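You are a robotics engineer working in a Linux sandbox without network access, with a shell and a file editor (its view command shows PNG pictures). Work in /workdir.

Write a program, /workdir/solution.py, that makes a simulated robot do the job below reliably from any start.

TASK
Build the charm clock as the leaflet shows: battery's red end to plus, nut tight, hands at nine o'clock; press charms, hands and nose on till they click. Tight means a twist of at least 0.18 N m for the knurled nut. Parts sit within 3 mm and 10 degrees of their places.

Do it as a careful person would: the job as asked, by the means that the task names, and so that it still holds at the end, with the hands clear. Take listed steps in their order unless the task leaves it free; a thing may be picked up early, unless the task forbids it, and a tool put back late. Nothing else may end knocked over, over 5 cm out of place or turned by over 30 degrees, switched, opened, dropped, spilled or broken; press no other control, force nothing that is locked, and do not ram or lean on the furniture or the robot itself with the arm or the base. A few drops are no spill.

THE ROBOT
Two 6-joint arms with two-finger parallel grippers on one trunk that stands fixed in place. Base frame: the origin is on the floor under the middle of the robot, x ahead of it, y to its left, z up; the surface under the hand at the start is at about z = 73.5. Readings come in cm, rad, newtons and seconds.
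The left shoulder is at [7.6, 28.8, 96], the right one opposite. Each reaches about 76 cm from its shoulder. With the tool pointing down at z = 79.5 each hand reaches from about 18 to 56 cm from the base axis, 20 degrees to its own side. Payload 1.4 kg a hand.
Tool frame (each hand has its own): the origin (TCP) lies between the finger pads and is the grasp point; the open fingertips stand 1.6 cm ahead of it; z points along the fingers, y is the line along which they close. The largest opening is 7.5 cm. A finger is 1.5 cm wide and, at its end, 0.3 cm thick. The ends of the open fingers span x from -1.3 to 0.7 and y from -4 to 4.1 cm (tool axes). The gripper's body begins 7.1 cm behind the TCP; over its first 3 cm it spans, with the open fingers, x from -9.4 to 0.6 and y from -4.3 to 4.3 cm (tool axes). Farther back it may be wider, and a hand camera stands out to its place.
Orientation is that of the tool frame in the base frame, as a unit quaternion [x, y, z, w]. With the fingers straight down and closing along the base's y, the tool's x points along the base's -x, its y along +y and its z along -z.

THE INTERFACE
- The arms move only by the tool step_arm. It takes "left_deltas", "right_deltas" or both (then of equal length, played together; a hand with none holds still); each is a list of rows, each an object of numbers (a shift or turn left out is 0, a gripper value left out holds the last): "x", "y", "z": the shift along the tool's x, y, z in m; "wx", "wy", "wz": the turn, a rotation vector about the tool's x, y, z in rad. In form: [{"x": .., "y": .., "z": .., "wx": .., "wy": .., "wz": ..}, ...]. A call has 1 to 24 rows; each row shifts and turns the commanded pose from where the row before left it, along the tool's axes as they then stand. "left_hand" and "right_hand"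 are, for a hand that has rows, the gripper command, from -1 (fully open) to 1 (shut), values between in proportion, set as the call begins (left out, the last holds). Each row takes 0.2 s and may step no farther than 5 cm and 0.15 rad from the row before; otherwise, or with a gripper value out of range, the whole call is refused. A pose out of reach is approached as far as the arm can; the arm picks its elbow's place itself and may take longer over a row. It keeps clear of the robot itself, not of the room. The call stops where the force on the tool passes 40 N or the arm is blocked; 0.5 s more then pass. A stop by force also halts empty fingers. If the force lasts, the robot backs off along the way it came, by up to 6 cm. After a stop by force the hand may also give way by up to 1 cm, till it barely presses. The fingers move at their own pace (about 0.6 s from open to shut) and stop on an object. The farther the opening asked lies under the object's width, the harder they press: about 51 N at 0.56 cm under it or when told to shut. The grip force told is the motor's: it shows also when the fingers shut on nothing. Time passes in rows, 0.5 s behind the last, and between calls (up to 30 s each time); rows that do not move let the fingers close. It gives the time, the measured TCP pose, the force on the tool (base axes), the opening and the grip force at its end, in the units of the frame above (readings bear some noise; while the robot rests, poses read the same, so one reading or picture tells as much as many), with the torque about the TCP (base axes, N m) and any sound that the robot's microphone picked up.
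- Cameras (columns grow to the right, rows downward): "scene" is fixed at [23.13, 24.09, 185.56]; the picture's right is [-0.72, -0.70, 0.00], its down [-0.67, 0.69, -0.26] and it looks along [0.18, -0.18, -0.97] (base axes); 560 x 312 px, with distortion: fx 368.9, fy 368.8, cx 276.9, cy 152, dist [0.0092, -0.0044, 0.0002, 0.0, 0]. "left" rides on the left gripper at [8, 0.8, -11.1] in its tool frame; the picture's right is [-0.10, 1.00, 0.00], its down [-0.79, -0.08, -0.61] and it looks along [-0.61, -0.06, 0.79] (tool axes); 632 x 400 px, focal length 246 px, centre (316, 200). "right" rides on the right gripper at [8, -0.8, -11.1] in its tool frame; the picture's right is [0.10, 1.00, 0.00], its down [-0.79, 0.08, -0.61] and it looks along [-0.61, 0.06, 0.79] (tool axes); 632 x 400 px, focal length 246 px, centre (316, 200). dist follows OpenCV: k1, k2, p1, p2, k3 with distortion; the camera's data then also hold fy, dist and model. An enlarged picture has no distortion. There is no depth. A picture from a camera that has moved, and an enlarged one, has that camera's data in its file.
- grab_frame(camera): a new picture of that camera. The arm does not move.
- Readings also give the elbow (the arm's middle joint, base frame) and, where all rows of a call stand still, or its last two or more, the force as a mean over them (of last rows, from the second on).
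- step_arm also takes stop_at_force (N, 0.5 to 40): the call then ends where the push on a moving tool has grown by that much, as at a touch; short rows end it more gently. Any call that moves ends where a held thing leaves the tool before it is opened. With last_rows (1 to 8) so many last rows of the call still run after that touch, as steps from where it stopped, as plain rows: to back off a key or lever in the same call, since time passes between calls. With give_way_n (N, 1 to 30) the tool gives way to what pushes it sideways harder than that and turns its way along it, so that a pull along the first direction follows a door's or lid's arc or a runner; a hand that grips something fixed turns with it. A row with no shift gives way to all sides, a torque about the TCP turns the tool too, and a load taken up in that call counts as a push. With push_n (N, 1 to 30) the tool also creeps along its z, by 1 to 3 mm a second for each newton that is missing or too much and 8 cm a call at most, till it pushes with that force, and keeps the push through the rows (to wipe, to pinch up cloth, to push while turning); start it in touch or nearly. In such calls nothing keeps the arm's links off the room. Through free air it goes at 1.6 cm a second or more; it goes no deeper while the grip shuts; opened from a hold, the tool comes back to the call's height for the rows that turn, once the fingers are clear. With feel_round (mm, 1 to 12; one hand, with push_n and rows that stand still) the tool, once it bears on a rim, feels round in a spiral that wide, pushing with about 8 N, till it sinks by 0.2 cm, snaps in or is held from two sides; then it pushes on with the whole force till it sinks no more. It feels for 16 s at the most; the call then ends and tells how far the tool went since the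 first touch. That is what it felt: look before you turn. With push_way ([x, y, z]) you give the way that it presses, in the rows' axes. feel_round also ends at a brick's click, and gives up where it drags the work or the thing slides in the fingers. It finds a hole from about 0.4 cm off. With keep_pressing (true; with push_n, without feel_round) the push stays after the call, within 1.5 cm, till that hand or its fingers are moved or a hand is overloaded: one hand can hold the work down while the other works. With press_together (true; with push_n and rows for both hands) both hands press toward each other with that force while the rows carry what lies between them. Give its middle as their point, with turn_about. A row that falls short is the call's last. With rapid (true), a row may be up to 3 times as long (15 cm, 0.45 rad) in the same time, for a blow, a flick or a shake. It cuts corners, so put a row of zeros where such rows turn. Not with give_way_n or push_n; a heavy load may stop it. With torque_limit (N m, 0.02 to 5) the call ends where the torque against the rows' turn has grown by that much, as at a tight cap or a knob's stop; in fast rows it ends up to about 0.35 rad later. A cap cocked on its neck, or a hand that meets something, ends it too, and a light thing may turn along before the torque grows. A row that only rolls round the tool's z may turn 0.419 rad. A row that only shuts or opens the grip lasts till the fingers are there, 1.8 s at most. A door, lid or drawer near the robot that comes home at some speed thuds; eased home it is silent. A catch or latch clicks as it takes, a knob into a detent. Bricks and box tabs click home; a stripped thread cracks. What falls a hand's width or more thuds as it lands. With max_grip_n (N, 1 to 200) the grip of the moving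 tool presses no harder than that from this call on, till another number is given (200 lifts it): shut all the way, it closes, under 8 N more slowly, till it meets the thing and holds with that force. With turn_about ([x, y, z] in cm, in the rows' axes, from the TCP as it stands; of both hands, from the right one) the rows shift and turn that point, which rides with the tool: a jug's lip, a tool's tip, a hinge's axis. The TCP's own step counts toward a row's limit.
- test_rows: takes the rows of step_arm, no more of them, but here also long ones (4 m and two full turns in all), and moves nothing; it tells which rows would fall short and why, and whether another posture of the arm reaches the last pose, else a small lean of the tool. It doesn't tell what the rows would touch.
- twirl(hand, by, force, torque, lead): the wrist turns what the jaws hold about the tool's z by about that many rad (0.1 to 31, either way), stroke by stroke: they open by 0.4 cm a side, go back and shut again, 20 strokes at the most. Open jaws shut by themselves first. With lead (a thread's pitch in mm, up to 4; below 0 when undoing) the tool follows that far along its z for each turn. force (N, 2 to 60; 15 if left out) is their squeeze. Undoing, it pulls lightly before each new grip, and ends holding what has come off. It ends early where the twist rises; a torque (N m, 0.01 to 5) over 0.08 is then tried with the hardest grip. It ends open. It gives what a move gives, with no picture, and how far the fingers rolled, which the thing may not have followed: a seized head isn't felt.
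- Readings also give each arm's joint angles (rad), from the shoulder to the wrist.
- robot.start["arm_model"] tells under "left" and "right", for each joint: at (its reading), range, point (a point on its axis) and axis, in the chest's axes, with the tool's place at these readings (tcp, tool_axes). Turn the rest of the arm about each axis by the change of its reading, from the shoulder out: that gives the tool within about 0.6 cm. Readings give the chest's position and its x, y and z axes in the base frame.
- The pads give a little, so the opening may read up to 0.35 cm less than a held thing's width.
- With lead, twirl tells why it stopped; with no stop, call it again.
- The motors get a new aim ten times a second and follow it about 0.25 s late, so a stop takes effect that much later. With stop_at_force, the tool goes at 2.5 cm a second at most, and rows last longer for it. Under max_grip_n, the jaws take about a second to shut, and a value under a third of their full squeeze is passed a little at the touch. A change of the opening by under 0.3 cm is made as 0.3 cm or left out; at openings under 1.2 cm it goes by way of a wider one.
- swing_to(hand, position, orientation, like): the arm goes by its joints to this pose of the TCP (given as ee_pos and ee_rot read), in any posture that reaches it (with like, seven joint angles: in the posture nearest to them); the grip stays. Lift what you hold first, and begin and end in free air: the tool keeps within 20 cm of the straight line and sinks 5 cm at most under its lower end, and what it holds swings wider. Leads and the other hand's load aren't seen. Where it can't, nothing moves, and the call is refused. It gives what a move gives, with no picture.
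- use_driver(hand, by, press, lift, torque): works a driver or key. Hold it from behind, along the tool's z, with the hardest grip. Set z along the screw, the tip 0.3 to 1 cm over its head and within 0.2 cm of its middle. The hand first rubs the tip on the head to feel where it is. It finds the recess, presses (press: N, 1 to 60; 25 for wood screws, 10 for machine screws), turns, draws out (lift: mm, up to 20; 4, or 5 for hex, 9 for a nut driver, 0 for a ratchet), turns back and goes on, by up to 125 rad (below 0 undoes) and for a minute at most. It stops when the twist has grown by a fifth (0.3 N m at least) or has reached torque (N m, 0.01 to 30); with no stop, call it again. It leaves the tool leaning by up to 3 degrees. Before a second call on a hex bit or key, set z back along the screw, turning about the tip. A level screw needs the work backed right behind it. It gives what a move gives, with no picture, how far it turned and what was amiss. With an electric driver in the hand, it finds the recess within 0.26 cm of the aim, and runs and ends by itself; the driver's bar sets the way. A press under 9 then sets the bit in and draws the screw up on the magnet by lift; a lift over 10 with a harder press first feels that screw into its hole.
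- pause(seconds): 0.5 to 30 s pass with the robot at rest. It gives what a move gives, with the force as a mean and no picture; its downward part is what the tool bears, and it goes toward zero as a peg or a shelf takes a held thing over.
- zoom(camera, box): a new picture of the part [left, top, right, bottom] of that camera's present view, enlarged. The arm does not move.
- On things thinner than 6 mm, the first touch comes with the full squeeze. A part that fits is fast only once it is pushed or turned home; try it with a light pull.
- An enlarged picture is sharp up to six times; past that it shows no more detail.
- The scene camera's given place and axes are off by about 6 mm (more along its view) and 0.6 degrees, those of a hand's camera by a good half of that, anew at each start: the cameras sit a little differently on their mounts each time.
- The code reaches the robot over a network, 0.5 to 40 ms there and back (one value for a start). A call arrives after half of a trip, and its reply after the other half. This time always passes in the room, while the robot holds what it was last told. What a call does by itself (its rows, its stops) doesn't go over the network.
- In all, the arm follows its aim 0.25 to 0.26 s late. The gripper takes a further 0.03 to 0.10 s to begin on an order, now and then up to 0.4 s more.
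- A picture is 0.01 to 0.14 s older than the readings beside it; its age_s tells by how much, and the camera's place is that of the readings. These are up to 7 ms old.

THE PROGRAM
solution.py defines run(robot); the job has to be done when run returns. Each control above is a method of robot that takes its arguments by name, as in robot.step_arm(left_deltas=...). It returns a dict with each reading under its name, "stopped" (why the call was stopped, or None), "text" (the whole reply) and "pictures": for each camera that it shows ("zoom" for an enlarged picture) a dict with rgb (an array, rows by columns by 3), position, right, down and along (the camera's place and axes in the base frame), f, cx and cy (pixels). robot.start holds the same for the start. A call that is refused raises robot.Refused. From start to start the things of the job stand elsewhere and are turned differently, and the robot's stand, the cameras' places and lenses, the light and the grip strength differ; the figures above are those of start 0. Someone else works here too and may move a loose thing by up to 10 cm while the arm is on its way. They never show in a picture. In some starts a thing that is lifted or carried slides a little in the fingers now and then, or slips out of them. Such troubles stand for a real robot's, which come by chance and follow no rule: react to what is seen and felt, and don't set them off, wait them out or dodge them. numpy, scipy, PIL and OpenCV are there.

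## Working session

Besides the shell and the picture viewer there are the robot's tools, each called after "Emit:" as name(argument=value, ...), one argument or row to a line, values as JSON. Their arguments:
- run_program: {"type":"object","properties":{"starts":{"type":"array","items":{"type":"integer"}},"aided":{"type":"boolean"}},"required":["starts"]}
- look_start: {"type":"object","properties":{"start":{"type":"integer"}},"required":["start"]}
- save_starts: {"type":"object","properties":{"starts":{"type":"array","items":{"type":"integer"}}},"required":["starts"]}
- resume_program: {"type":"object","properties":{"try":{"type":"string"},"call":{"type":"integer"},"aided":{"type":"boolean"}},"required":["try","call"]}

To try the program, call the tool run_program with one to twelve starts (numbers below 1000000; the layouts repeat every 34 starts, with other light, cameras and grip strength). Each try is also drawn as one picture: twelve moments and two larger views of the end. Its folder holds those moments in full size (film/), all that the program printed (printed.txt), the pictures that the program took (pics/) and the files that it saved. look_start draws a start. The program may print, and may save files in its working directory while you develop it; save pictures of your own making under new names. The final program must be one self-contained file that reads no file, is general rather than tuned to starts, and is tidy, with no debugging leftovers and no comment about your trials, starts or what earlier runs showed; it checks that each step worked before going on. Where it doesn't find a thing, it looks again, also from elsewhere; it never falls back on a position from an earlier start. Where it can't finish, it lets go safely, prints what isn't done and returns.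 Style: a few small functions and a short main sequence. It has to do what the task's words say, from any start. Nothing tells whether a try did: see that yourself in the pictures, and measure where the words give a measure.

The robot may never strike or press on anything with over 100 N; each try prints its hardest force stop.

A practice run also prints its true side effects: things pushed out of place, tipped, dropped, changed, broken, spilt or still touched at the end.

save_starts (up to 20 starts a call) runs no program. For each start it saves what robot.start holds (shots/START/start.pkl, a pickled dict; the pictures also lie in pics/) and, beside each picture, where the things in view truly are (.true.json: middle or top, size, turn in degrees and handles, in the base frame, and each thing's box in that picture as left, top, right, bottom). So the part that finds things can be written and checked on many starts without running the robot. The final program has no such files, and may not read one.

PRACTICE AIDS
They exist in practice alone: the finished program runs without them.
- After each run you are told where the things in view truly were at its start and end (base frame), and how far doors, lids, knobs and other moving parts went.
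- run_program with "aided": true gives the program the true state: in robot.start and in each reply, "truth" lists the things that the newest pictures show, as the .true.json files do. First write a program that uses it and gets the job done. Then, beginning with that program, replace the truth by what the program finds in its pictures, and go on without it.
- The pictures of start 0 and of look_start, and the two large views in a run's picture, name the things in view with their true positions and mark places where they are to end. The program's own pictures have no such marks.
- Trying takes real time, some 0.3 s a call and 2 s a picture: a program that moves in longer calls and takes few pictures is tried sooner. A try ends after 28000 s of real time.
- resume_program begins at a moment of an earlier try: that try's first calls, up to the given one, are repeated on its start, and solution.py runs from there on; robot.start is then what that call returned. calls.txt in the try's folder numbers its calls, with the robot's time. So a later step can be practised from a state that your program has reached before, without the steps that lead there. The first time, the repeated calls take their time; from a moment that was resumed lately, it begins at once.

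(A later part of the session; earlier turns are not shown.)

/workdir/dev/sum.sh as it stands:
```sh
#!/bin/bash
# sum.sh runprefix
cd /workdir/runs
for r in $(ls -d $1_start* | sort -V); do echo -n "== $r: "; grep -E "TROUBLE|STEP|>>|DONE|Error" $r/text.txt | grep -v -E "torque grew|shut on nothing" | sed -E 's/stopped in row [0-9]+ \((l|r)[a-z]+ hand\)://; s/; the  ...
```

Emit:
run_program(
  starts=[2,3,4,6,7,8,14,15,16,17,18,19],
  aided=true,
)

```text
start 2: the program ran to its end; ended at 1871 s after 1054 calls; force stops 0; side effects: none; picture: runs/032_start2/film.png
truly, at the start (base frame, cm): bear face dial middle [37.5, 33.0, 74.3], turned 82.0 degrees; clock battery middle [60.6, 19.0, 74.2], turned -11.0 degrees; knurled nut middle [64.6, -6.8, 73.9], turned -180.0 degrees; red bear charm middle [41.1, -27.7, 74.0], turned 65.0 degrees; pink heart charm middle [30.1, -0.5, 74.0], turned -112.0 degrees; gold star charm middle [45.1, -21.8, 74.0], turned 161.0 degrees; yellow bear charm middle [35.8, -40.2, 74.0], turned 141.0 degrees; gold star charm middle [42.0, -38.7, 74.0], turned 84.0 degrees; pink heart charm middle [55.1, -26.3, 74.0], turned -85.0 degrees; blue bear charm middle [33.2, -11.7, 74.0], turned 18.0 degrees; pink heart charm middle [38.9, -20.2, 74.0], turned -99.0 degrees; gold star charm middle [28.9, -25.9, 74.0], turned 68.0 degrees; green bear charm middle [52.7, -12.2, 74.0], turned -88.0 degrees; gold star charm middle [51.8, -36.5, 74.0], turned -98.0 degrees; pink heart charm middle [38.5, -9.2, 74.0], turned -123.0 degrees; hour hand middle [52.4, -21.5, 73.9], turned 176.0 degrees
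truly, at the end (base frame, cm): bear face dial middle [45.7, 5.0, 77.4], turned -90.0 degrees; clock battery middle [40.1, 5.0, 75.4], turned -90.0 degrees; knurled nut middle [45.7, 5.0, 78.7], turned 51.0 degrees; red bear charm middle [54.1, 5.0, 77.8], turned -90.0 degrees; pink heart charm middle [52.9, 9.1, 77.8], turned -91.0 degrees; gold star charm middle [41.6, -2.1, 77.8], turned -90.0 degrees; yellow bear charm middle [45.7, -3.3, 77.8], turned -90.0 degrees; gold star charm middle [49.7, -2.3, 77.8], turned 126.0 degrees; pink heart charm middle [38.5, 9.2, 77.8], turned -90.0 degrees; blue bear charm middle [37.5, 5.1, 77.8], turned -91.0 degrees; pink heart charm middle [38.4, 0.9, 77.8], turned -91.0 degrees; gold star charm middle [50.0, 12.0, 77.8], turned -162.0 degrees; green bear charm middle [45.9, 13.3, 77.8], turned -91.0 degrees; gold star charm middle [41.8, 12.2, 77.8], turned -90.0 degrees; pink heart charm middle [52.8, 0.8, 77.8], turned -90.0 degrees; hour hand middle [45.7, 6.7, 79.8], turned -90.0 degrees
DONE

start 3: the program ran to its end; ended at 1803 s after 889 calls; force stops 0; side effects: none; picture: runs/032_start3/film.png
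truly, at the start (base frame, cm): bear face dial middle [39.2, 40.4, 74.3], turned 64.0 degrees; clock battery middle [62.7, 23.1, 74.2], turned -101.0 degrees; knurled nut middle [60.8, 6.5, 73.9], turned 164.0 degrees; red bear charm middle [42.0, -23.2, 74.0], turned 114.0 degrees; pink heart charm middle [33.2, 2.9, 74.0], turned -98.0 degrees; gold star charm middle [38.5, -4.2, 74.0], turned -87.0 degrees; yellow bear charm middle [22.4, -22.2, 74.0], turned 41.0 degrees; gold star charm middle [32.8, -29.1, 74.0], turned -158.0 degrees; pink heart charm middle [47.7, -24.1, 74.0], turned -92.0 degrees; blue bear charm middle [28.7, -2.2, 74.0], turned -97.0 degrees; pink heart charm middle [40.1, -12.1, 74.0], turned -78.0 degrees; gold star charm middle [45.3, -8.9, 74.0], turned -114.0 degrees; green bear charm middle [58.8, -5.4, 74.0], turned -74.0 degrees; gold star charm middle [46.9, -31.5, 74.0], turned 112.0 degrees; pink heart charm middle [53.7, -3.3, 74.0], turned -121.0 degrees; hour hand middle [67.1, -9.2, 73.9], turned -98.0 degrees
truly, at the end (base frame, cm): bear face dial middle [45.4, 9.9, 77.4], turned -91.0 degrees; clock battery middle [39.8, 10.0, 75.4], turned -90.0 degrees; knurled nut middle [45.4, 9.9, 78.7], turned 90.0 degrees; red bear charm middle [42.0, -23.2, 74.0], turned 114.0 degrees; pink heart charm middle [33.2, 2.9, 74.0], turned -98.0 degrees; gold star charm middle [38.5, -4.2, 74.0], turned -87.0 degrees; yellow bear charm middle [22.4, -22.2, 74.0], turned 41.0 degrees; gold star charm middle [32.8, -29.1, 74.0], turned -158.0 degrees; pink heart charm middle [47.7, -24.1, 74.0], turned -92.0 degrees; blue bear charm middle [37.2, 10.1, 77.8], turned -91.0 degrees; pink heart charm middle [40.1, -12.1, 74.0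], turned -78.0 degrees; gold star charm middle [45.3, -8.9, 74.0], turned -114.0 degrees; green bear charm middle [45.7, 18.2, 77.8], turned -91.0 degrees; gold star charm middle [46.9, -31.5, 74.0], turned 112.0 degrees; pink heart charm middle [53.7, -3.3, 74.0], turned -121.0 degrees; hour hand middle [67.1, -9.2, 73.9], turned -98.0 degrees
<run_path>.Trouble: no yellow bear is to be seen

start 4: the program ran to its end; ended at 1830 s after 1025 calls; force stops 0; side effects: none; picture: runs/032_start4/film.png
truly, at the start (base frame, cm): bear face dial middle [43.1, 31.3, 74.3], turned -33.0 degrees; clock battery middle [64.2, 29.3, 74.2], turned 135.0 degrees; knurled nut middle [63.8, 7.8, 73.9], turned -104.0 degrees; red bear charm middle [28.8, -12.3, 74.0], turned 109.0 degrees; pink heart charm middle [33.9, -9.0, 74.0], turned -85.0 degrees; gold star charm middle [40.8, -10.8, 74.0], turned 8.0 degrees; yellow bear charm middle [29.7, -32.1, 74.0], turned 60.0 degrees; gold star charm middle [35.9, -33.5, 74.0], turned 118.0 degrees; pink heart charm middle [49.3, -28.0, 74.0], turned -123.0 degrees; blue bear charm middle [39.7, -21.0, 74.0], turned -71.0 degrees; pink heart charm middle [47.5, -20.0, 74.0], turned -104.0 degrees; gold star charm middle [43.4, -27.5, 74.0], turned 79.0 degrees; green bear charm middle [53.9, -12.2, 74.0], turned -74.0 degrees; gold star charm middle [53.0, -21.2, 74.0], turned -78.0 degrees; pink heart charm middle [31.2, 1.5, 74.0], turned -74.0 degrees; hour hand middle [48.3, -6.8, 73.9], turned 176.0 degrees
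truly, at the end (base frame, cm): bear face dial middle [45.8, 4.9, 77.4], turned -91.0 degrees; clock battery middle [40.2, 5.1, 75.4], turned -91.0 degrees; knurled nut middle [45.8, 4.9, 78.7], turned 167.0 degrees; red bear charm middle [54.2, 4.7, 77.8], turned -91.0 degrees; pink heart charm middle [52.8, 0.6, 77.8], turned -92.0 degrees; gold star charm middle [50.1, 12.1, 77.8], turned -20.0 degrees; yellow bear charm middle [45.7, -3.4, 77.8], turned -91.0 degrees; gold star charm middle [41.8, 12.0, 77.8], turned -163.0 degrees; pink heart charm middle [38.5, 0.9, 77.8], turned -92.0 degrees; blue bear charm middle [37.6, 5.0, 77.8], turned -92.0 degrees; pink heart charm middle [38.6, 9.2, 77.8], turned -91.0 degrees; gold star charm middle [41.4, -2.1, 77.8], turned 53.0 degrees; green bear charm middle [46.0, 13.2, 77.8], turned -91.0 degrees; gold star charm middle [49.9, -2.2, 77.8], turned -19.0 degrees; pink heart charm middle [53.0, 8.9, 77.8], turned -90.0 degrees; hour hand middle [45.8, 6.7, 79.8], turned -91.0 degrees
DONE

start 6: the program ran to its end; ended at 1939 s after 1062 calls; force stops 0; side effects: none; picture: runs/032_start6/film.png
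truly, at the start (base frame, cm): bear face dial middle [51.1, 36.4, 74.3], turned -6.0 degrees; clock battery middle [57.8, 14.8, 74.2], turned -92.0 degrees; knurled nut middle [67.6, 1.9, 73.9], turned 70.0 degrees; red bear charm middle [39.9, -26.8, 74.0], turned -73.0 degrees; pink heart charm middle [39.0, -10.2, 74.0], turned -57.0 degrees; gold star charm middle [55.8, -8.4, 74.0], turned -96.0 degrees; yellow bear charm middle [24.1, -25.7, 74.0], turned 122.0 degrees; gold star charm middle [39.3, -38.5, 74.0], turned -101.0 degrees; pink heart charm middle [53.2, -26.6, 74.0], turned -66.0 degrees; blue bear charm middle [21.7, -2.3, 74.0], turned -152.0 degrees; pink heart charm middle [46.6, -19.4, 74.0], turned -83.0 degrees; gold star charm middle [30.8, -26.2, 74.0], turned -46.0 degrees; green bear charm middle [62.3, 0.5, 74.0], turned -163.0 degrees; gold star charm middle [56.4, -33.5, 74.0], turned 25.0 degrees; pink heart charm middle [43.7, -13.3, 74.0], turned -80.0 degrees; hour hand middle [61.7, -5.8, 73.9], turned 97.0 degrees
truly, at the end (base frame, cm): bear face dial middle [45.2, 5.0, 77.4], turned -88.0 degrees; clock battery middle [39.6, 4.7, 75.5], turned -88.0 degrees; knurled nut middle [45.2, 4.9, 78.7], turned -32.0 degrees; red bear charm middle [53.5, 5.3, 77.8], turned -88.0 degrees; pink heart charm middle [52.1, 9.4, 77.8], turned -88.0 degrees; gold star charm middle [40.6, 12.1, 77.8], turned 55.0 degrees; yellow bear charm middle [45.6, -3.3, 77.8], turned -87.0 degrees; gold star charm middle [49.7, -2.0, 77.8], turned -88.0 degrees; pink heart charm middle [38.1, 0.6, 77.8], turned -89.0 degrees; blue bear charm middle [37.0, 4.7, 77.8], turned -88.0 degrees; pink heart charm middle [37.8, 8.9, 77.8], turned -88.0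 degrees; gold star charm middle [41.4, -2.4, 77.8], turned -88.0 degrees; green bear charm middle [44.9, 13.3, 77.8], turned -89.0 degrees; gold star charm middle [49.2, 12.3, 77.8], turned -88.0 degrees; pink heart charm middle [52.4, 1.1, 77.8], turned -88.0 degrees; hour hand middle [45.1, 6.7, 79.8], turned -88.0 degrees
DONE

start 7: the program ran to its end; ended at 2086 s after 1105 calls; force stops 4, the hardest at 40 N; side effects: none; picture: runs/032_start7/film.png
truly, at the start (base frame, cm): bear face dial middle [51.6, 49.2, 74.3], turned 116.0 degrees; clock battery middle [62.3, 25.7, 74.2], turned 124.0 degrees; knurled nut middle [62.2, 3.6, 73.9], turned -43.0 degrees; red bear charm middle [33.0, -16.2, 74.0], turned -13.0 degrees; pink heart charm middle [38.1, 1.0, 74.0], turned -118.0 degrees; gold star charm middle [38.1, -5.2, 74.0], turned -114.0 degrees; yellow bear charm middle [26.0, -22.9, 74.0], turned -177.0 degrees; gold star charm middle [33.8, -26.7, 74.0], turned -109.0 degrees; pink heart charm middle [49.2, -17.8, 74.0], turned -69.0 degrees; blue bear charm middle [27.4, 4.1, 74.0], turned -113.0 degrees; pink heart charm middle [42.6, -11.3, 74.0], turned -77.0 degrees; gold star charm middle [29.4, -8.6, 74.0], turned -8.0 degrees; green bear charm middle [53.0, -0.6, 74.0], turned 65.0 degrees; gold star charm middle [41.3, -27.7, 74.0], turned 143.0 degrees; pink heart charm middle [44.6, -1.3, 74.0], turned -58.0 degrees; hour hand middle [48.6, -11.5, 73.9], turned -24.0 degrees
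truly, at the end (base frame, cm): bear face dial middle [45.1, 15.0, 77.4], turned -89.0 degrees; clock battery middle [39.5, 15.0, 75.4], turned -89.0 degrees; knurled nut middle [45.1, 15.0, 78.7], turned -151.0 degrees; red bear charm middle [53.5, 15.2, 77.8], turned -90.0 degrees; pink heart charm middle [52.1, 19.3, 77.8], turned -89.0 degrees; gold star charm middle [49.0, 22.2, 77.8], turned 127.0 degrees; yellow bear charm middle [45.3, 6.7, 77.8], turned -89.0 degrees; gold star charm middle [41.1, 7.9, 77.8], turned -17.0 degrees; pink heart charm middle [37.9, 10.7, 77.8], turned -89.0 degrees; blue bear charm middle [36.9, 14.8, 77.8], turned -88.0 degrees; pink heart charm middle [37.7, 19.0, 77.8], turned -88.0 degrees; gold star charm middle [49.4, 7.8, 77.8], turned -162.0 degrees; green bear charm middle [45.0, 23.3, 77.8], turned -89.0 degrees; gold star charm middle [40.7, 22.2, 77.8], turned 54.0 degrees; pink heart charm middle [52.3, 11.0, 77.8], turned -89.0 degrees; hour hand middle [45.1, 16.8, 79.8], turned -88.0 degrees
<run_path>.Trouble: the right arm met something: stopped in row 4 (right hand): the force on the tool passed its limit at 40 N (the readings are from

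start 8: the program ran to its end; ended at 1823 s after 1015 calls; force stops 0; side effects: none; picture: runs/032_start8/film.png
truly, at the start (base frame, cm): bear face dial middle [42.0, 31.5, 74.3], turned 39.0 degrees; clock battery middle [61.0, 8.4, 74.2], turned 150.0 degrees; knurled nut middle [67.6, -6.3, 73.9], turned -16.0 degrees; red bear charm middle [45.7, -28.1, 74.0], turned 5.0 degrees; pink heart charm middle [51.8, -16.5, 74.0], turned -54.0 degrees; gold star charm middle [52.3, -27.3, 74.0], turned 81.0 degrees; yellow bear charm middle [30.5, -35.7, 74.0], turned 135.0 degrees; gold star charm middle [41.3, -37.9, 74.0], turned -64.0 degrees; pink heart charm middle [59.3, -27.8, 74.0], turned -116.0 degrees; blue bear charm middle [31.0, -22.6, 74.0], turned -107.0 degrees; pink heart charm middle [39.8, -17.8, 74.0], turned -116.0 degrees; gold star charm middle [40.8, -27.0, 74.0], turned -101.0 degrees; green bear charm middle [61.0, -3.8, 74.0], turned -42.0 degrees; gold star charm middle [57.0, -35.7, 74.0], turned -61.0 degrees; pink heart charm middle [46.5, -13.5, 74.0], turned -78.0 degrees; hour hand middle [62.4, -12.9, 73.9], turned 164.0 degrees
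truly, at the end (base frame, cm): bear face dial middle [45.6, -0.1, 77.4], turned -92.0 degrees; clock battery middle [40.0, 0.1, 75.4], turned -91.0 degrees; knurled nut middle [45.6, 0.0, 78.7], turned 22.0 degrees; red bear charm middle [54.0, -0.3, 77.8], turned -91.0 degrees; pink heart charm middle [52.6, -4.4, 77.8], turned -92.0 degrees; gold star charm middle [41.1, -7.2, 77.8], turned 125.0 degrees; yellow bear charm middle [45.4, -8.4, 77.8], turned -91.0 degrees; gold star charm middle [49.6, -7.5, 77.8], turned -164.0 degrees; pink heart charm middle [38.2, -4.0, 77.8], turned -91.0 degrees; blue bear charm middle [37.4, 0.1, 77.8], turned -92.0 degrees; pink heart charm middle [52.8, 3.9, 77.8], turned -92.0 degrees; gold star charm middle [41.8, 7.2, 77.8], turned -92.0 degrees; green bear charm middle [45.9, 8.2, 77.8], turned -91.0 degrees; gold star charm middle [50.0, 6.9, 77.8], turned -164.0 degrees; pink heart charm middle [38.4, 4.3, 77.8], turned -92.0 degrees; hour hand middle [45.6, 1.7, 79.8], turned -91.0 degrees
DONE

start 14: the program ran to its end; ended at 1977 s after 1123 calls; force stops 0; side effects: none; picture: runs/032_start14/film.png
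truly, at the start (base frame, cm): bear face dial middle [43.2, 29.6, 74.3], turned 31.0 degrees; clock battery middle [64.2, 3.3, 74.2], turned 172.0 degrees; knurled nut middle [63.8, -2.3, 73.9], turned 154.0 degrees; red bear charm middle [34.0, -28.9, 74.0], turned -112.0 degrees; pink heart charm middle [39.7, -18.3, 74.0], turned -121.0 degrees; gold star charm middle [56.1, -21.7, 74.0], turned -70.0 degrees; yellow bear charm middle [29.3, -37.9, 74.0], turned 146.0 degrees; gold star charm middle [55.9, -36.8, 74.0], turned -40.0 degrees; pink heart charm middle [53.5, -28.5, 74.0], turned -56.0 degrees; blue bear charm middle [49.5, -17.5, 74.0], turned -110.0 degrees; pink heart charm middle [48.3, -23.4, 74.0], turned -117.0 degrees; gold star charm middle [42.1, -25.3, 74.0], turned 133.0 degrees; green bear charm middle [56.9, -14.4, 74.0], turned -178.0 degrees; gold star charm middle [59.0, -31.1, 74.0], turned 157.0 degrees; pink heart charm middle [37.6, -12.6, 74.0], turned -75.0 degrees; hour hand middle [64.8, -12.7, 73.9], turned -159.0 degrees
truly, at the end (base frame, cm): bear face dial middle [45.9, -0.2, 77.4], turned -92.0 degrees; knurled nut middle [45.8, -0.1, 78.7], turned 123.0 degrees; red bear charm middle [54.2, -0.5, 77.8], turned -92.0 degrees; pink heart charm middle [38.8, 4.3, 77.8], turned -92.0 degrees; gold star charm middle [49.6, -7.6, 77.8], turned 123.0 degrees; yellow bear charm middle [45.6, -8.4, 77.8], turned -92.0 degrees; gold star charm middle [42.0, 7.3, 77.8], turned -20.0 degrees; pink heart charm middle [38.4, -4.0, 77.8], turned -92.0 degrees; blue bear charm middle [37.6, 0.2, 77.8], turned -92.0 degrees; pink heart charm middle [52.8, -4.6, 77.8], turned -92.0 degrees; gold star charm middle [41.3, -7.1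, 77.8], turned 51.0 degrees; green bear charm middle [46.3, 8.1, 77.8], turned -92.0 degrees; gold star charm middle [50.4, 6.8, 77.8], turned -93.0 degrees; pink heart charm middle [53.1, 3.7, 77.8], turned -92.0 degrees; hour hand middle [45.9, 1.6, 79.8], turned -92.0 degrees; minute hand middle [48.6, -0.3, 80.8], turned -93.0 degrees
DONE

start 15: the program ran to its end; ended at 2521 s after 1471 calls; force stops 0; side effects: none; picture: runs/032_start15/film.png
truly, at the start (base frame, cm): bear face dial middle [36.8, 48.8, 74.3], turned 143.0 degrees; clock battery middle [61.2, 31.9, 74.2], turned 171.0 degrees; knurled nut middle [66.2, 15.3, 73.9], turned -150.0 degrees; red bear charm middle [43.6, -14.3, 74.0], turned 4.0 degrees; pink heart charm middle [33.0, 4.2, 74.0], turned -104.0 degrees; gold star charm middle [52.9, -4.7, 74.0], turned 117.0 degrees; yellow bear charm middle [28.1, -4.2, 74.0], turned -29.0 degrees; gold star charm middle [42.9, -20.7, 74.0], turned 62.0 degrees; pink heart charm middle [61.2, -0.7, 74.0], turned -82.0 degrees; blue bear charm middle [26.4, 8.3, 74.0], turned -69.0 degrees; pink heart charm middle [40.4, 4.5, 74.0], turned -105.0 degrees; gold star charm middle [36.2, -5.9, 74.0], turned -104.0 degrees; green bear charm middle [49.8, 5.4, 74.0], turned -155.0 degrees; gold star charm middle [50.5, -18.2, 74.0], turned 140.0 degrees; pink heart charm middle [44.9, 4.5, 74.0], turned -90.0 degrees; hour hand middle [57.3, 6.3, 73.9], turned 7.0 degrees
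truly, at the end (base frame, cm): bear face dial middle [45.3, 20.0, 77.4], turned -93.0 degrees; clock battery middle [39.7, 20.2, 75.5], turned -93.0 degrees; knurled nut middle [45.3, 19.9, 78.7], turned 85.0 degrees; red bear charm middle [53.7, 19.5, 77.8], turned -93.0 degrees; pink heart charm middle [52.6, 23.7, 77.8], turned -94.0 degrees; gold star charm middle [48.9, 12.5, 77.8], turned 122.0 degrees; yellow bear charm middle [44.9, 11.7, 77.8], turned -93.0 degrees; gold star charm middle [41.6, 27.5, 77.8], turned -21.0 degrees; pink heart charm middle [38.3, 24.5, 77.8], turned -94.0 degrees; blue bear charm middle [37.1, 20.4, 77.8], turned -93.0 degrees; pink heart charm middle [37.8, 16.2, 77.8], turned -93.0 degrees; gold star charm middle [49.9, 26.8, 77.8], turned -165.0 degrees; green bear charm middle [45.9, 28.2, 77.8], turned -94.0 degrees; gold star charm middle [40.6, 13.0, 77.8], turned 122.0 degrees; pink heart charm middle [52.2, 15.4, 77.8], turned -94.0 degrees; hour hand middle [45.4, 21.6, 79.8], turned -94.0 degrees
DONE

start 16: the program ran to its end; ended at 2729 s after 1580 calls; force stops 0; side effects: none; picture: runs/032_start16/film.png
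truly, at the start (base frame, cm): bear face dial middle [32.4, 37.7, 74.3], turned 89.0 degrees; clock battery middle [55.9, 26.4, 74.2], turned -109.0 degrees; knurled nut middle [63.5, -1.0, 73.9], turned -119.0 degrees; red bear charm middle [29.6, -10.3, 74.0], turned 101.0 degrees; pink heart charm middle [32.1, 3.7, 74.0], turned -102.0 degrees; gold star charm middle [50.7, -10.1, 74.0], turned 43.0 degrees; yellow bear charm middle [29.0, -20.3, 74.0], turned 91.0 degrees; gold star charm middle [36.4, -25.8, 74.0], turned 116.0 degrees; pink heart charm middle [51.0, -17.8, 74.0], turned -93.0 degrees; blue bear charm middle [37.7, -10.5, 74.0], turned 79.0 degrees; pink heart charm middle [45.0, -15.7, 74.0], turned -93.0 degrees; gold star charm middle [39.7, -16.8, 74.0], turned 21.0 degrees; green bear charm middle [49.9, -3.3, 74.0], turned -94.0 degrees; gold star charm middle [51.6, -32.8, 74.0], turned 177.0 degrees; pink heart charm middle [44.0, -8.9, 74.0], turned -113.0 degrees; hour hand middle [64.8, -9.9, 73.9], turned -93.0 degrees
truly, at the end (base frame, cm): bear face dial middle [45.5, 9.8, 77.4], turned -91.0 degrees; knurled nut middle [45.5, 9.8, 78.7], turned 166.0 degrees; red bear charm middle [53.9, 9.6, 77.8], turned -92.0 degrees; pink heart charm middle [52.5, 5.5, 77.8], turned -91.0 degrees; gold star charm middle [50.7, -10.1, 74.0], turned 43.0 degrees; yellow bear charm middle [45.4, 1.5, 77.8], turned -92.0 degrees; gold star charm middle [49.8, 17.0, 77.8], turned -19.0 degrees; pink heart charm middle [38.1, 5.8, 77.8], turned -92.0 degrees; blue bear charm middle [37.3, 10.0, 77.8], turned -92.0 degrees; pink heart charm middle [38.3, 14.1, 77.8], turned -92.0 degrees; gold star charm middle [30.4, 2.2, 74.0], turned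 115.0 degrees; green bear charm middle [45.8, 18.1, 77.8], turned -91.0 degrees; gold star charm middle [51.6, -32.8, 74.0], turned 177.0 degrees; pink heart charm middle [52.7, 13.8, 77.8], turned -91.0 degrees; hour hand middle [64.8, -9.9, 73.9], turned -93.0 degrees; minute hand middle [63.8, -18.9, 73.9], turned 17.0 degrees
<run_path>.Trouble: the star does not go on

start 17: the program ran to its end; ended at 2268 s after 1304 calls; force stops 0; side effects: none; picture: runs/032_start17/film.png
truly, at the start (base frame, cm): bear face dial middle [45.0, 33.2, 74.3], turned -39.0 degrees; clock battery middle [66.5, 14.5, 74.2], turned 98.0 degrees; knurled nut middle [65.3, 3.5, 73.9], turned -5.0 degrees; red bear charm middle [48.9, -28.9, 74.0], turned -73.0 degrees; pink heart charm middle [44.9, -14.9, 74.0], turned -68.0 degrees; gold star charm middle [55.8, -17.6, 74.0], turned -63.0 degrees; yellow bear charm middle [31.2, -39.4, 74.0], turned -36.0 degrees; gold star charm middle [35.2, -33.9, 74.0], turned -170.0 degrees; pink heart charm middle [44.0, -24.2, 74.0], turned -72.0 degrees; blue bear charm middle [34.4, -10.4, 74.0], turned -47.0 degrees; pink heart charm middle [59.6, -8.9, 74.0], turned -68.0 degrees; gold star charm middle [49.2, -20.3, 74.0], turned -164.0 degrees; green bear charm middle [65.2, -6.5, 74.0], turned 160.0 degrees; gold star charm middle [55.0, -30.6, 74.0], turned 73.0 degrees; pink heart charm middle [51.3, -12.4, 74.0], turned -115.0 degrees; hour hand middle [66.4, -15.5, 73.9], turned 70.0 degrees
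truly, at the end (base frame, cm): bear face dial middle [50.6, 5.0, 77.4], turned -91.0 degrees; clock battery middle [44.9, 5.2, 75.4], turned -91.0 degrees; knurled nut middle [50.5, 5.0, 78.7], turned 137.0 degrees; red bear charm middle [58.9, 4.8, 77.8], turned -91.0 degrees; pink heart charm middle [57.8, 9.0, 77.8], turned -90.0 degrees; gold star charm middle [46.4, -2.1, 77.8], turned -91.0 degrees; yellow bear charm middle [50.5, -3.3, 77.8], turned -90.0 degrees; gold star charm middle [46.4, 12.2, 77.8], turned 124.0 degrees; pink heart charm middle [43.2, 1.0, 77.8], turned -93.0 degrees; blue bear charm middle [42.3, 5.2, 77.8], turned -91.0 degrees; pink heart charm middle [43.4, 9.3, 77.8], turned -91.0 degrees; gold star charm middle [54.7, 12.0, 77.8], turned 125.0 degrees; green bear charm middle [50.8, 13.3, 77.8], turned -92.0 degrees; gold star charm middle [54.5, -2.2, 77.8], turned 52.0 degrees; pink heart charm middle [57.6, 0.7, 77.8], turned -91.0 degrees; hour hand middle [50.6, 6.8, 79.8], turned -91.0 degrees
DONE

start 18: the program ran to its end; ended at 2033 s after 1157 calls; force stops 0; side effects: none; picture: runs/032_start18/film.png
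truly, at the start (base frame, cm): bear face dial middle [53.6, 29.9, 74.3], turned -112.0 degrees; clock battery middle [61.2, 6.5, 74.2], turned -43.0 degrees; knurled nut middle [62.8, 1.0, 73.9], turned 4.0 degrees; red bear charm middle [38.5, -22.4, 74.0], turned -105.0 degrees; pink heart charm middle [31.5, -7.6, 74.0], turned -56.0 degrees; gold star charm middle [51.4, -20.1, 74.0], turned -107.0 degrees; yellow bear charm middle [24.4, -18.4, 74.0], turned 27.0 degrees; gold star charm middle [27.3, -29.2, 74.0], turned 134.0 degrees; pink heart charm middle [44.0, -29.8, 74.0], turned -83.0 degrees; blue bear charm middle [30.5, -19.8, 74.0], turned -90.0 degrees; pink heart charm middle [35.8, -14.5, 74.0], turned -124.0 degrees; gold star charm middle [35.1, -32.5, 74.0], turned -64.0 degrees; green bear charm middle [51.3, -14.7, 74.0], turned -88.0 degrees; gold star charm middle [42.1, -40.3, 74.0], turned 64.0 degrees; pink heart charm middle [41.4, -14.7, 74.0], turned -97.0 degrees; hour hand middle [63.6, -4.7, 73.9], turned -9.0 degrees
truly, at the end (base frame, cm): bear face dial middle [45.3, 0.0, 77.4], turned -89.0 degrees; knurled nut middle [45.3, 0.1, 78.7], turned 52.0 degrees; red bear charm middle [53.7, 0.1, 77.8], turned -89.0 degrees; pink heart charm middle [52.5, -4.0, 77.8], turned -88.0 degrees; gold star charm middle [49.3, 7.4, 77.8], turned 55.0 degrees; yellow bear charm middle [45.5, -8.3, 77.8], turned -89.0 degrees; gold star charm middle [41.3, -7.1, 77.8], turned -17.0 degrees; pink heart charm middle [38.0, 4.1, 77.8], turned -90.0 degrees; blue bear charm middle [37.1, -0.1, 77.8], turned -89.0 degrees; pink heart charm middle [52.4, 4.3, 77.8], turned -90.0 degrees; gold star charm middle [41.0, 7.3, 77.8], turned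 55.0 degrees; green bear charm middle [45.3, 8.3, 77.8], turned -89.0 degrees; gold star charm middle [49.6, -7.2, 77.8], turned -162.0 degrees; pink heart charm middle [38.1, -4.2, 77.8], turned -90.0 degrees; hour hand middle [45.3, 1.8, 79.8], turned -89.0 degrees; minute hand middle [48.1, 0.1, 80.8], turned -90.0 degrees
DONE

start 19: the program ran to its end; ended at 2032 s after 1133 calls; force stops 0; side effects: none; picture: runs/032_start19/film.png
truly, at the start (base frame, cm): bear face dial middle [41.7, 34.9, 74.3], turned -96.0 degrees; clock battery middle [65.7, 16.2, 74.2], turned -153.0 degrees; knurled nut middle [58.9, 8.5, 73.9], turned -142.0 degrees; red bear charm middle [32.2, -7.3, 74.0], turned 77.0 degrees; pink heart charm middle [32.7, 2.6, 74.0], turned -67.0 degrees; gold star charm middle [62.2, -0.1, 74.0], turned -127.0 degrees; yellow bear charm middle [25.9, -20.4, 74.0], turned -37.0 degrees; gold star charm middle [39.4, -29.8, 74.0], turned -90.0 degrees; pink heart charm middle [61.6, -14.1, 74.0], turned -113.0 degrees; blue bear charm middle [39.9, -14.1, 74.0], turned 96.0 degrees; pink heart charm middle [45.8, -15.2, 74.0], turned -108.0 degrees; gold star charm middle [42.5, -8.9, 74.0], turned -95.0 degrees; green bear charm middle [51.6, -3.6, 74.0], turned -100.0 degrees; gold star charm middle [53.2, -18.7, 74.0], turned 104.0 degrees; pink heart charm middle [37.5, -3.5, 74.0], turned -93.0 degrees; hour hand middle [56.6, -8.1, 73.9], turned 175.0 degrees
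truly, at the end (base frame, cm): bear face dial middle [45.8, 9.9, 77.4], turned -90.0 degrees; clock battery middle [40.2, 9.9, 75.4], turned -90.0 degrees; knurled nut middle [45.8, 9.9, 78.7], turned -179.0 degrees; red bear charm middle [54.1, 9.9, 77.8], turned -90.0 degrees; pink heart charm middle [52.9, 5.7, 77.8], turned -90.0 degrees; gold star charm middle [41.5, 17.0, 77.8], turned 126.0 degrees; yellow bear charm middle [45.8, 1.6, 77.8], turned -90.0 degrees; gold star charm middle [41.6, 2.5, 77.8], turned -162.0 degrees; pink heart charm middle [38.5, 14.0, 77.8], turned -91.0 degrees; blue bear charm middle [37.5, 9.9, 77.8], turned -91.0 degrees; pink heart charm middle [38.5, 5.7, 77.8], turned -92.0 degrees; gold star charm middle [49.9, 16.9, 77.8], turned -162.0 degrees; green bear charm middle [45.8, 18.2, 77.8], turned -90.0 degrees; gold star charm middle [49.9, 2.5, 77.8], turned -162.0 degrees; pink heart charm middle [52.9, 14.0, 77.8], turned -90.0 degrees; hour hand middle [45.8, 11.6, 79.8], turned -90.0 degrees
DONE
```

```bash
cd /workdir; dev/sum.sh 032
```

```text
== 032_start2: [83]bat [109]dia [138]nut [354]gre [412]blu [453]yel [485]red [551]hea [588]hea [620]hea [648]hea [679]sta {[715] >> left hand out of reach, approached as far as the ar} {[724] >> left hand out of reach, approached as far as the ar} [751]sta [785]sta [821]sta [906]hou [972]min [1001]nos {[1053] DONE} 
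== 032_start3: [81]bat [127]dia [195]nut [423]gre [481]blu [507]yel {[567] TROUBLE no yellow bear is to be seen} {[631] TROUBLE no yellow bear is to be seen} {[695] TROUBLE no yellow bear is to be seen} {[759] TROUBLE no yellow bear is to be seen} {[823] TROUBLE no yellow bear is to be seen} {[887] TROUBLE no yellow bear is to be seen} 
== 032_start4: [99]bat [157]dia [194]nut [436]gre [481]blu [510]yel [555]red [594]hea [620]hea [669]hea [709]hea [736]sta [785]sta [823]sta [866]sta [906]hou [950]min [996]nos {[1023] DONE} 
== 032_start6: [84]bat [142]dia [170]nut [394]gre [442]blu [467]yel [513]red [561]hea [612]hea [640]hea [667]hea [698]sta [748]sta [785]sta [815]sta [931]hou {[944] >> right hand out of reach, approached as far as the a} {[945] >> right hand out of reach, approached as far as the a} {[947] >> right hand out of reach, approached as far as the a} [989]min [1032]nos {[1061] DONE} 
== 032_start7: [80]bat [127]dia [156]nut [365]gre [464]blu [497]yel [523]red [576]hea [604]hea [631]hea [669]hea [724]sta [751]sta [787]sta [814]sta [863]hou [916]min {[923] >> the arm was blocked (hand on something outside)} {[1010] >> the force on the tool passed its limit at 40 N } {[1024] >> the arm was blocked (hand on something outside)} {[1041] >> the force on the tool passed its limit at 40 N } {[1059] >> the force on the tool passed its limit at 40 N } {[1102] >> the force on the tool passed its limit at 40 N } 
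== 032_start8: [105]bat [152]dia [180]nut [432]gre [468]blu [495]yel [522]red [553]hea [585]hea [626]hea [686]hea [730]sta [798]sta [826]sta [861]sta [887]hou [917]min [973]nos {[1014] DONE} 
== 032_start14: [84]bat [131]dia [162]nut [385]gre [467]blu [495]yel [523]red [572]hea {[616] >> the arm was blocked} {[639] >> the arm was blocked} {[660] >> the arm was blocked} {[683] >> the arm was blocked} {[686] TROUBLE the heart does not go on} [723]hea [754]hea [785]hea [835]sta [894]sta [936]sta [962]sta [998]hou [1048]min [1096]nos {[1122] DONE} 
== 032_start15: {[88] TROUBLE the right arm could not be calibrated} [176]bat [220]dia [250]nut [474]gre {[578] TROUBLE the green bear does not go on} [614]blu [645]yel [690]red {[826] TROUBLE the red bear does not go on} [873]hea [909]hea [957]hea [983]hea [1083]sta [1120]sta [1230]sta [1258]sta [1314]hou [1358]min [1440]nos {[1469] DONE} 
== 032_start16: [86]bat [117]dia [155]nut {[188] >> left hand out of reach, approached as far as the ar} {[197] >> the held thing left the tool} {[207] >> left hand out of reach, approached as far as the ar} {[209] >> left hand out of reach, approached as far as the ar} [402]gre [447]blu [496]yel [562]red [590]hea [621]hea [659]hea [702]hea [729]sta {[755] >> the held thing left the tool} [821]sta {[949] TROUBLE the star does not go on} {[1077] TROUBLE the star does not go on} {[1200] TROUBLE the star does not go on} {[1318] TROUBLE the star does not go on} {[1445] TROUBLE the star does not go on} {[1571] TROUBLE the star does not go on} 
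== 032_start17: [129]bat {[166] >> the held thing left the tool} [221]dia [260]nut [472]gre [640]blu [671]yel {[680] >> right hand out of reach, approached as far as the a} {[681] >> right hand out of reach, approached as far as the a} {[683] >> right hand out of reach, approached as far as the a} {[684] >> right hand out of reach, approached as far as the a} {[687] >> right hand out of reach, approached as far as the a} [730]red [782]hea [807]hea [834]hea [896]hea [966]sta [1011]sta [1064]sta [1090]sta [1178]hou [1229]min [1277]nos {[1302] DONE} 
== 032_start18: [84]bat [135]dia [163]nut [414]gre [484]blu [512]yel [583]red [622]hea {[657] TROUBLE the heart has slid too deep between the finger} [694]hea [730]hea [756]hea [794]sta [875]sta [904]sta [935]sta [963]hou [1037]min [1093]nos {[1155] DONE} 
== 032_start19: [99]bat [157]dia [184]nut [388]gre [435]blu [481]yel [507]red [552]hea [596]hea [635]hea [665]hea [775]sta [802]sta [829]sta [877]sta [943]hou [1011]min [1094]nos {[1132] DONE} 
```

```bash
cd /workdir/runs; echo "--- 7"; awk -F'[][]' '$2>=916 && $2<=1105' 032_start7/text.txt | grep -v -E "down|near" | cut -c1-220 | head -70
```

```text
--- 7
[916] truth [([45.1, 16.8, 79.8], [79.4, 80.3], -88.0, 0)] [45.2  15.11 79.43] 1.74
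[916] SNAP hour hand
[916] STEP 16 minute hand
[916] route minute hand [ 63.73 -17.73] 2.0 right [40. -6.] pitch -18.0 width 1.48
[921] hover minute hand 0.95 0.1 0.04 [1.11 0.49 0.09] -3.76 z 0.06
[923]    >> stopped in row 4 (right hand): the arm was blocked (hand on something outside); the commanded pose is now the measured one
[923] TROUBLE the right arm met something: stopped in row 4 (right hand): the arm was blocked (hand on something outside); the commanded pose is now the measured one
[929] clock 0.88 [-0.07  0.   -0.06 -0.09  0.09 -0.  ] z -0.02
[929] route minute hand [ 64.68 -17.29] 2.52 right [32. -4.] pitch -30.0 width 1.48
[933] hover minute hand 0.93 0.23 0.0 [0.89 0.56 0.02] 4.27 z 0.08
[936]    round 0.01 by reading [ 0.36 -0.06  0.49] seen [ 0.35 -0.03  0.48]
[940]    round 0.02 by reading [-0.09 -0.17 -0.13] seen [-0.08 -0.2  -0.13]
[943] gripped 0.0 1.48 [ 0.14 -0.22  0.42] 11.7
[946] route minute hand [ 65.76 -16.66] 2.73 right [32. -4.] pitch -42.0 width 1.48
[948] hover minute hand 0.97 0.47 0.03 [-0.33 -0.89 -0.07] 2.43 z 0.01
[951]    round 0.93 by reading [0.02 0.08 0.27] seen [0.12 0.2  0.34]
[955]    round 0.96 by reading [-0.13 -0.08  0.3 ] seen [-0.03 -0.13  0.37]
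[959]    round 0.95 by reading [-0.15  0.    0.34] seen [-0.16  0.06  0.39]
[963]    round 0.95 by reading [0.53 0.23 0.53] seen [0.53 0.24 0.55]
[967]    round 0.96 by reading [ 0.27 -0.02  0.51] seen [0.24 0.   0.51]
[971]    round 0.97 by reading [0.04 0.02 0.46] seen [ 0.09 -0.02  0.51]
[975]    round 0.99 by reading [0.08 0.05 0.57] seen [0.06 0.05 0.57]
[976] route minute hand [ 65.34 -17.64] 2.46 right [40. -6.] pitch 42.0 width 1.48
[979] hover minute hand 0.97 0.36 0.95 [0.05 0.11 0.33] 0.66 z 0.07
[982]    round 0.84 by reading [ 0.12 -0.07  0.15] seen [ 0.32 -0.2   0.21]
[986]    round 0.81 by reading [-0.11  0.19 -0.22] seen [ 0.06  0.11 -0.16]
[990]    round 0.8 by reading [-0.19 -0.09 -0.25] seen [-0.1  -0.08 -0.28]
[994]    round 0.81 by reading [-0.22  0.07  0.07] seen [-0.16  0.04  0.02]
[997] gripped 0.41 1.48 [-0.46 -0.1  -0.21] 51.5
[1000] route minute hand [ 64.91 -17.29] 2.35 right [40. -6.] pitch 42.0 width 1.48
[1002] hover minute hand 0.98 0.3 0.05 [-0.15 -1.63 -0.13] 20.31 z -0.08
[1002] route minute hand [ 65.54 -18.38] 1.93 right [32. -4.] pitch -18.0 width 1.48
[1005] hover minute hand 0.95 0.43 0.95 [0.5  0.16 0.07] 0.05 z -0.0
[1008]    round 0.01 by reading [ 0.    0.05 -0.25] seen [-0.01  0.05 -0.25]
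[1010]    >> stopped in row 4 (right hand): the force on the tool passed its limit at 40 N (the readings are from after the stop); the commanded pose is now the measured one
[1010] TROUBLE the right arm met something: stopped in row 4 (right hand): the force on the tool passed its limit at 40 N (the readings are from after the stop); the commanded pose is now the measured one
[1016] clock 0.88 [-0.05 -0.   -0.02 -0.04 -0.   -0.03] z -0.04
[1016] route minute hand [ 66.04 -18.22] 2.04 right [32. -4.] pitch -24.0 width 1.48
[1020] hover minute hand 0.97 0.43 0.17 [-0.27 -0.16  0.02] -8.09 z 0.01
[1023]    round 0.19 by reading [-0.84 -0.43  0.17] seen [-0.92 -0.48  0.18]
[1024]    >> stopped in row 6 (right hand): the arm was blocked (hand on something outside); the commanded pose is now the measured one
[1024] TROUBLE the right arm met something: stopped in row 6 (right hand): the arm was blocked (hand on something outside); the commanded pose is now the measured one
[1030] clock 0.87 [-0.01  0.03 -0.    0.03  0.02  0.13] z -0.05
[1030] route minute hand [ 65.48 -18.63] 2.28 right [40. -6.] pitch 36.0 width 1.48
[1034] hover minute hand 0.44 0.07 0.0 [-3.4   0.21  0.12] 170.99 z 0.14
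[1034] route minute hand [ 59.16 -13.89] 1.49 right [40. -6.] pitch -12.0 width 1.48
[1037] hover minute hand 0.95 0.42 0.42 [ 1.41 -2.29 -0.17] 177.8 z -0.03
[1037] route minute hand [ 63.04 -21.  ] 2.1 right [40. -6.] pitch -6.0 width 1.48
[1039] hover minute hand 0.98 0.43 0.01 [ 0.7   0.08 -0.09] -0.1 z -0.12
[1041]    >> stopped in row 3 (right hand): the force on the tool passed its limit at 40 N (the readings are from after the stop); the commanded pose is now the measured one
[1041] TROUBLE the right arm met something: stopped in row 3 (right hand): the force on the tool passed its limit at 40 N (the readings are from after the stop); the commanded pose is now the measured one
[1047] clock 0.88 [ 0.03 -0.05 -0.01 -0.07 -0.06 -0.12] z -0.05
[1047] route minute hand [ 63.74 -20.92] 2.49 right [40. -6.] pitch 30.0 width 1.48
[1050] hover minute hand 0.87 0.39 0.72 [-0.51 -0.18  0.22] 0.61 z 0.11
[1053]    round 0.96 by reading [0.14 0.18 0.57] seen [0.36 0.05 0.75]
[1054] route minute hand [ 63.03 -20.96] 2.24 right [32. -4.] pitch -24.0 width 1.48
[1057] hover minute hand 1.0 0.49 0.01 [0.98 0.22 0.17] -0.48 z 0.1
[1059]    >> stopped in row 6 (right hand): the force on the tool passed its limit at 40 N (the readings are from after the stop); the commanded pose is now the measured one
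[1059] TROUBLE the right arm met something: stopped in row 6 (right hand): the force on the tool passed its limit at 40 N (the readings are from after the stop); the commanded pose is now the measured one
[1065] clock 0.86 [-0.03  0.02  0.01  0.03  0.12  0.03] z -0.04
[1065] route minute hand [ 63.99 -20.75] 2.58 right [32. -4.] pitch -42.0 width 1.48
[1069] hover minute hand 0.97 0.47 0.02 [-0.79 -0.55 -0.08] 1.27 z 0.01
[1072]    round 0.98 by reading [-0.03 -0.01  0.3 ] seen [ 0.01 -0.01  0.44]
[1076]    round 0.97 by reading [0.08 0.02 0.4 ] seen [0.08 0.05 0.44]
[1080]    round 0.96 by reading [-0.06 -0.02  0.38] seen [-0.08 -0.03  0.41]
[1084]    round 0.97 by reading [-0.01 -0.03  0.38] seen [0.04 0.01 0.41]
[1088]    round 0.97 by reading [0.2  0.06 0.49] seen [0.18 0.04 0.48]
[1092]    round 0.97 by reading [-0.11 -0.12  0.42] seen [-0.09 -0.09  0.42]
[1096]    round 0.95 by reading [0.24 0.08 0.45] seen [0.2  0.09 0.47]
[1097] route minute hand [ 63.25 -21.36] 2.16 right [40. -6.] pitch 36.0 width 1.48
```

```bash
cd /workdir/runs; echo "--- 16"; awk -F'[][]' '$2>=729 && $2<=1080' 032_start16/text.txt | grep -E "route|MISS|truth|TROUBLE|>>|gripped|STEP|hover|on clock" | cut -c1-200 | head -70
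```

```text
--- 16
[729] truth [([38.3, 14.2, 77.8], [77.2, 78.3], -92.0, 0)] [38.13 14.11 77.2 ] -91.13
[729] STEP 11 star
[729] route star [ 39.64 -16.82] 0.97 left final pitch 24.0 width 2.85
[734] hover star 1.0 0.4 1.0 [ 0.01 -0.3   0.15] 0.76 z 0.15
[740] gripped 2.74 2.85 [ 0.08  0.26 -0.14] 48.4
[744] route star [ 39.55 -17.13] 1.01 left final pitch 24.0 width 2.85
[746] hover star 0.99 0.38 0.99 [ 0.2  -0.03  0.07] -0.79 z 0.21
[752] gripped 2.72 2.85 [ 0.04 -0.13  0.07] 47.0
[755]    >> stopped in row 5 (left hand): the held thing left the tool; the commanded pose is now the measured one
[755] TROUBLE the left arm met something: stopped in row 5 (left hand): the held thing left the tool; the commanded pose is now the measured one
[762] route star [ 36.41 -26.25] 1.09 right [ 34. -12.] pitch 0.0 width 2.85
[765] hover star 0.87 0.34 0.87 [0.31 0.02 0.05] 0.17 z 0.07
[771] gripped 2.74 2.85 [ 0.16 -0.02  0.03] 47.7
[779] route star [ 34.   -12.25] 0.02 left final pitch 0.0 width 2.85
[783] hover star 0.96 0.34 0.96 [-0.01  0.01  0.2 ] 0.57 z 0.2
[789] gripped 2.74 2.85 [-0.24  0.28 -0.19] 49.4
[793] route star [ 33.99 -12.23] 0.02 left final pitch 0.0 width 2.85
[795] hover star 0.92 0.37 0.91 [-0.16  0.33 -0.02] -2.36 z 0.17
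[801] gripped 2.74 2.85 [ 0.11 -0.31  0.16] 49.6
[813]    MISS star left aim [0. 0.] miss [-0.08 -0.94  1.94] tips 0.79
[821] truth [([49.8, 17.2, 77.8], [77.2, 78.3], -19.0, 0)] [49.67 16.88 77.24] -91.14
[821] STEP 12 star
[821] route star [ 45.54 -22.44] 0.53 right final pitch 18.0 width 2.85
[824] hover star 0.93 0.51 0.93 [0.29 0.11 0.06] -0.65 z 0.07
[830] gripped 2.74 2.85 [-0.08 -0.31 -0.04] 49.4
[843]    MISS star right aim [0. 0.] miss [3.39 2.81 2.35] tips 0.69
[853]    MISS star right aim [-1. -1.] miss [-2.19 -2.13  2.45] tips 0.66
[864]    MISS star right aim [0. 0.] miss [-0.78 -1.2   2.14] tips 0.68
[877]    MISS star right aim [0.39 0.6 ] miss [ 0.86 -0.95  1.92] tips 0.69
[891]    MISS star right aim [-0.04  1.08] miss [-0.09 -0.45  2.17] tips 0.65
[904]    MISS star right aim [0.01 1.3 ] miss [ 0.38  1.11 -0.51] tips 0.62
[917]    MISS star right aim [-0.18  0.74] miss [-0.07 -0.47  2.04] tips 0.64
[930]    MISS star right aim [-0.15  0.98] miss [ 0.94 -1.12  2.26] tips 0.6
[943]    MISS star right aim [-0.62  1.54] miss [ 0.97  1.06 -0.66] tips 0.6
[949] TROUBLE the star does not go on
[961] route star [30.    1.79] 0.19 left final pitch 0.0 width 2.85
[963] hover star 0.85 0.48 0.85 [0.01 0.24 0.07] -143.26 z 0.07
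[969] gripped 2.74 2.85 [0.01 0.15 0.1 ] 49.8
[981]    MISS star left aim [0. 0.] miss [1.13 0.62 3.69] tips 0.63
[994]    MISS star left aim [-0.57 -0.31] miss [-3.2   1.06  2.42] tips 0.73
[1004]    MISS star left aim [ 0.43 -0.84] miss [-0.75 -0.45  2.  ] tips 0.76
[1016]    MISS star left aim [ 0.81 -0.62] miss [-3.38  0.49  0.94] tips 0.62
[1027]    MISS star left aim [ 1.81 -0.86] miss [ 3.81 -1.75  1.14] tips 0.6
[1038]    MISS star left aim [0.81 0.02] miss [-0.1   0.92 -1.73] tips 0.59
[1051]    MISS star left aim [ 0.86 -0.45] miss [ 0.   -1.34  1.31] tips 0.57
[1065]    MISS star left aim [0.86 0.22] miss [ 4.31 -3.37  1.57] tips 0.56
[1074]    MISS star left aim [-0.14  1.22] miss [-0.91  1.75  1.38] tips 0.55
[1077] TROUBLE the star does not go on
```

```bash
cd /workdir/dev; cat show2.py; python show2.py 032_start7 3 0.8 921,933,936,948,951,979,1005,1008,1023
```

```text
from lib import *
# show2.py run cols scale call,call,...
run,cols,scale=sys.argv[1],int(sys.argv[2]),float(sys.argv[3]); calls=list(map(int,sys.argv[4].split(',')))
P={e['call']:e for e in pics(loadlog(run))}; ims=[]
for c in calls:
    if c not in P: print('no',c); continue
    e=P[c]; im=cv2.resize(rgbof(e),(int(632*scale),int(400*scale)),interpolation=cv2.INTER_AREA); cv2.putText(im,f"{c} {e['tag']}",(3,12),0,0.45,(255,255,0)); ims.append(im)
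while len(ims)%cols: ims.append(ims[0]*0)
cv2.imwrite('/tmp/a.png',np.vstack([np.hstack(ims[i:i+cols]) for i in range(0,len(ims),cols)])[...,::-1])
```

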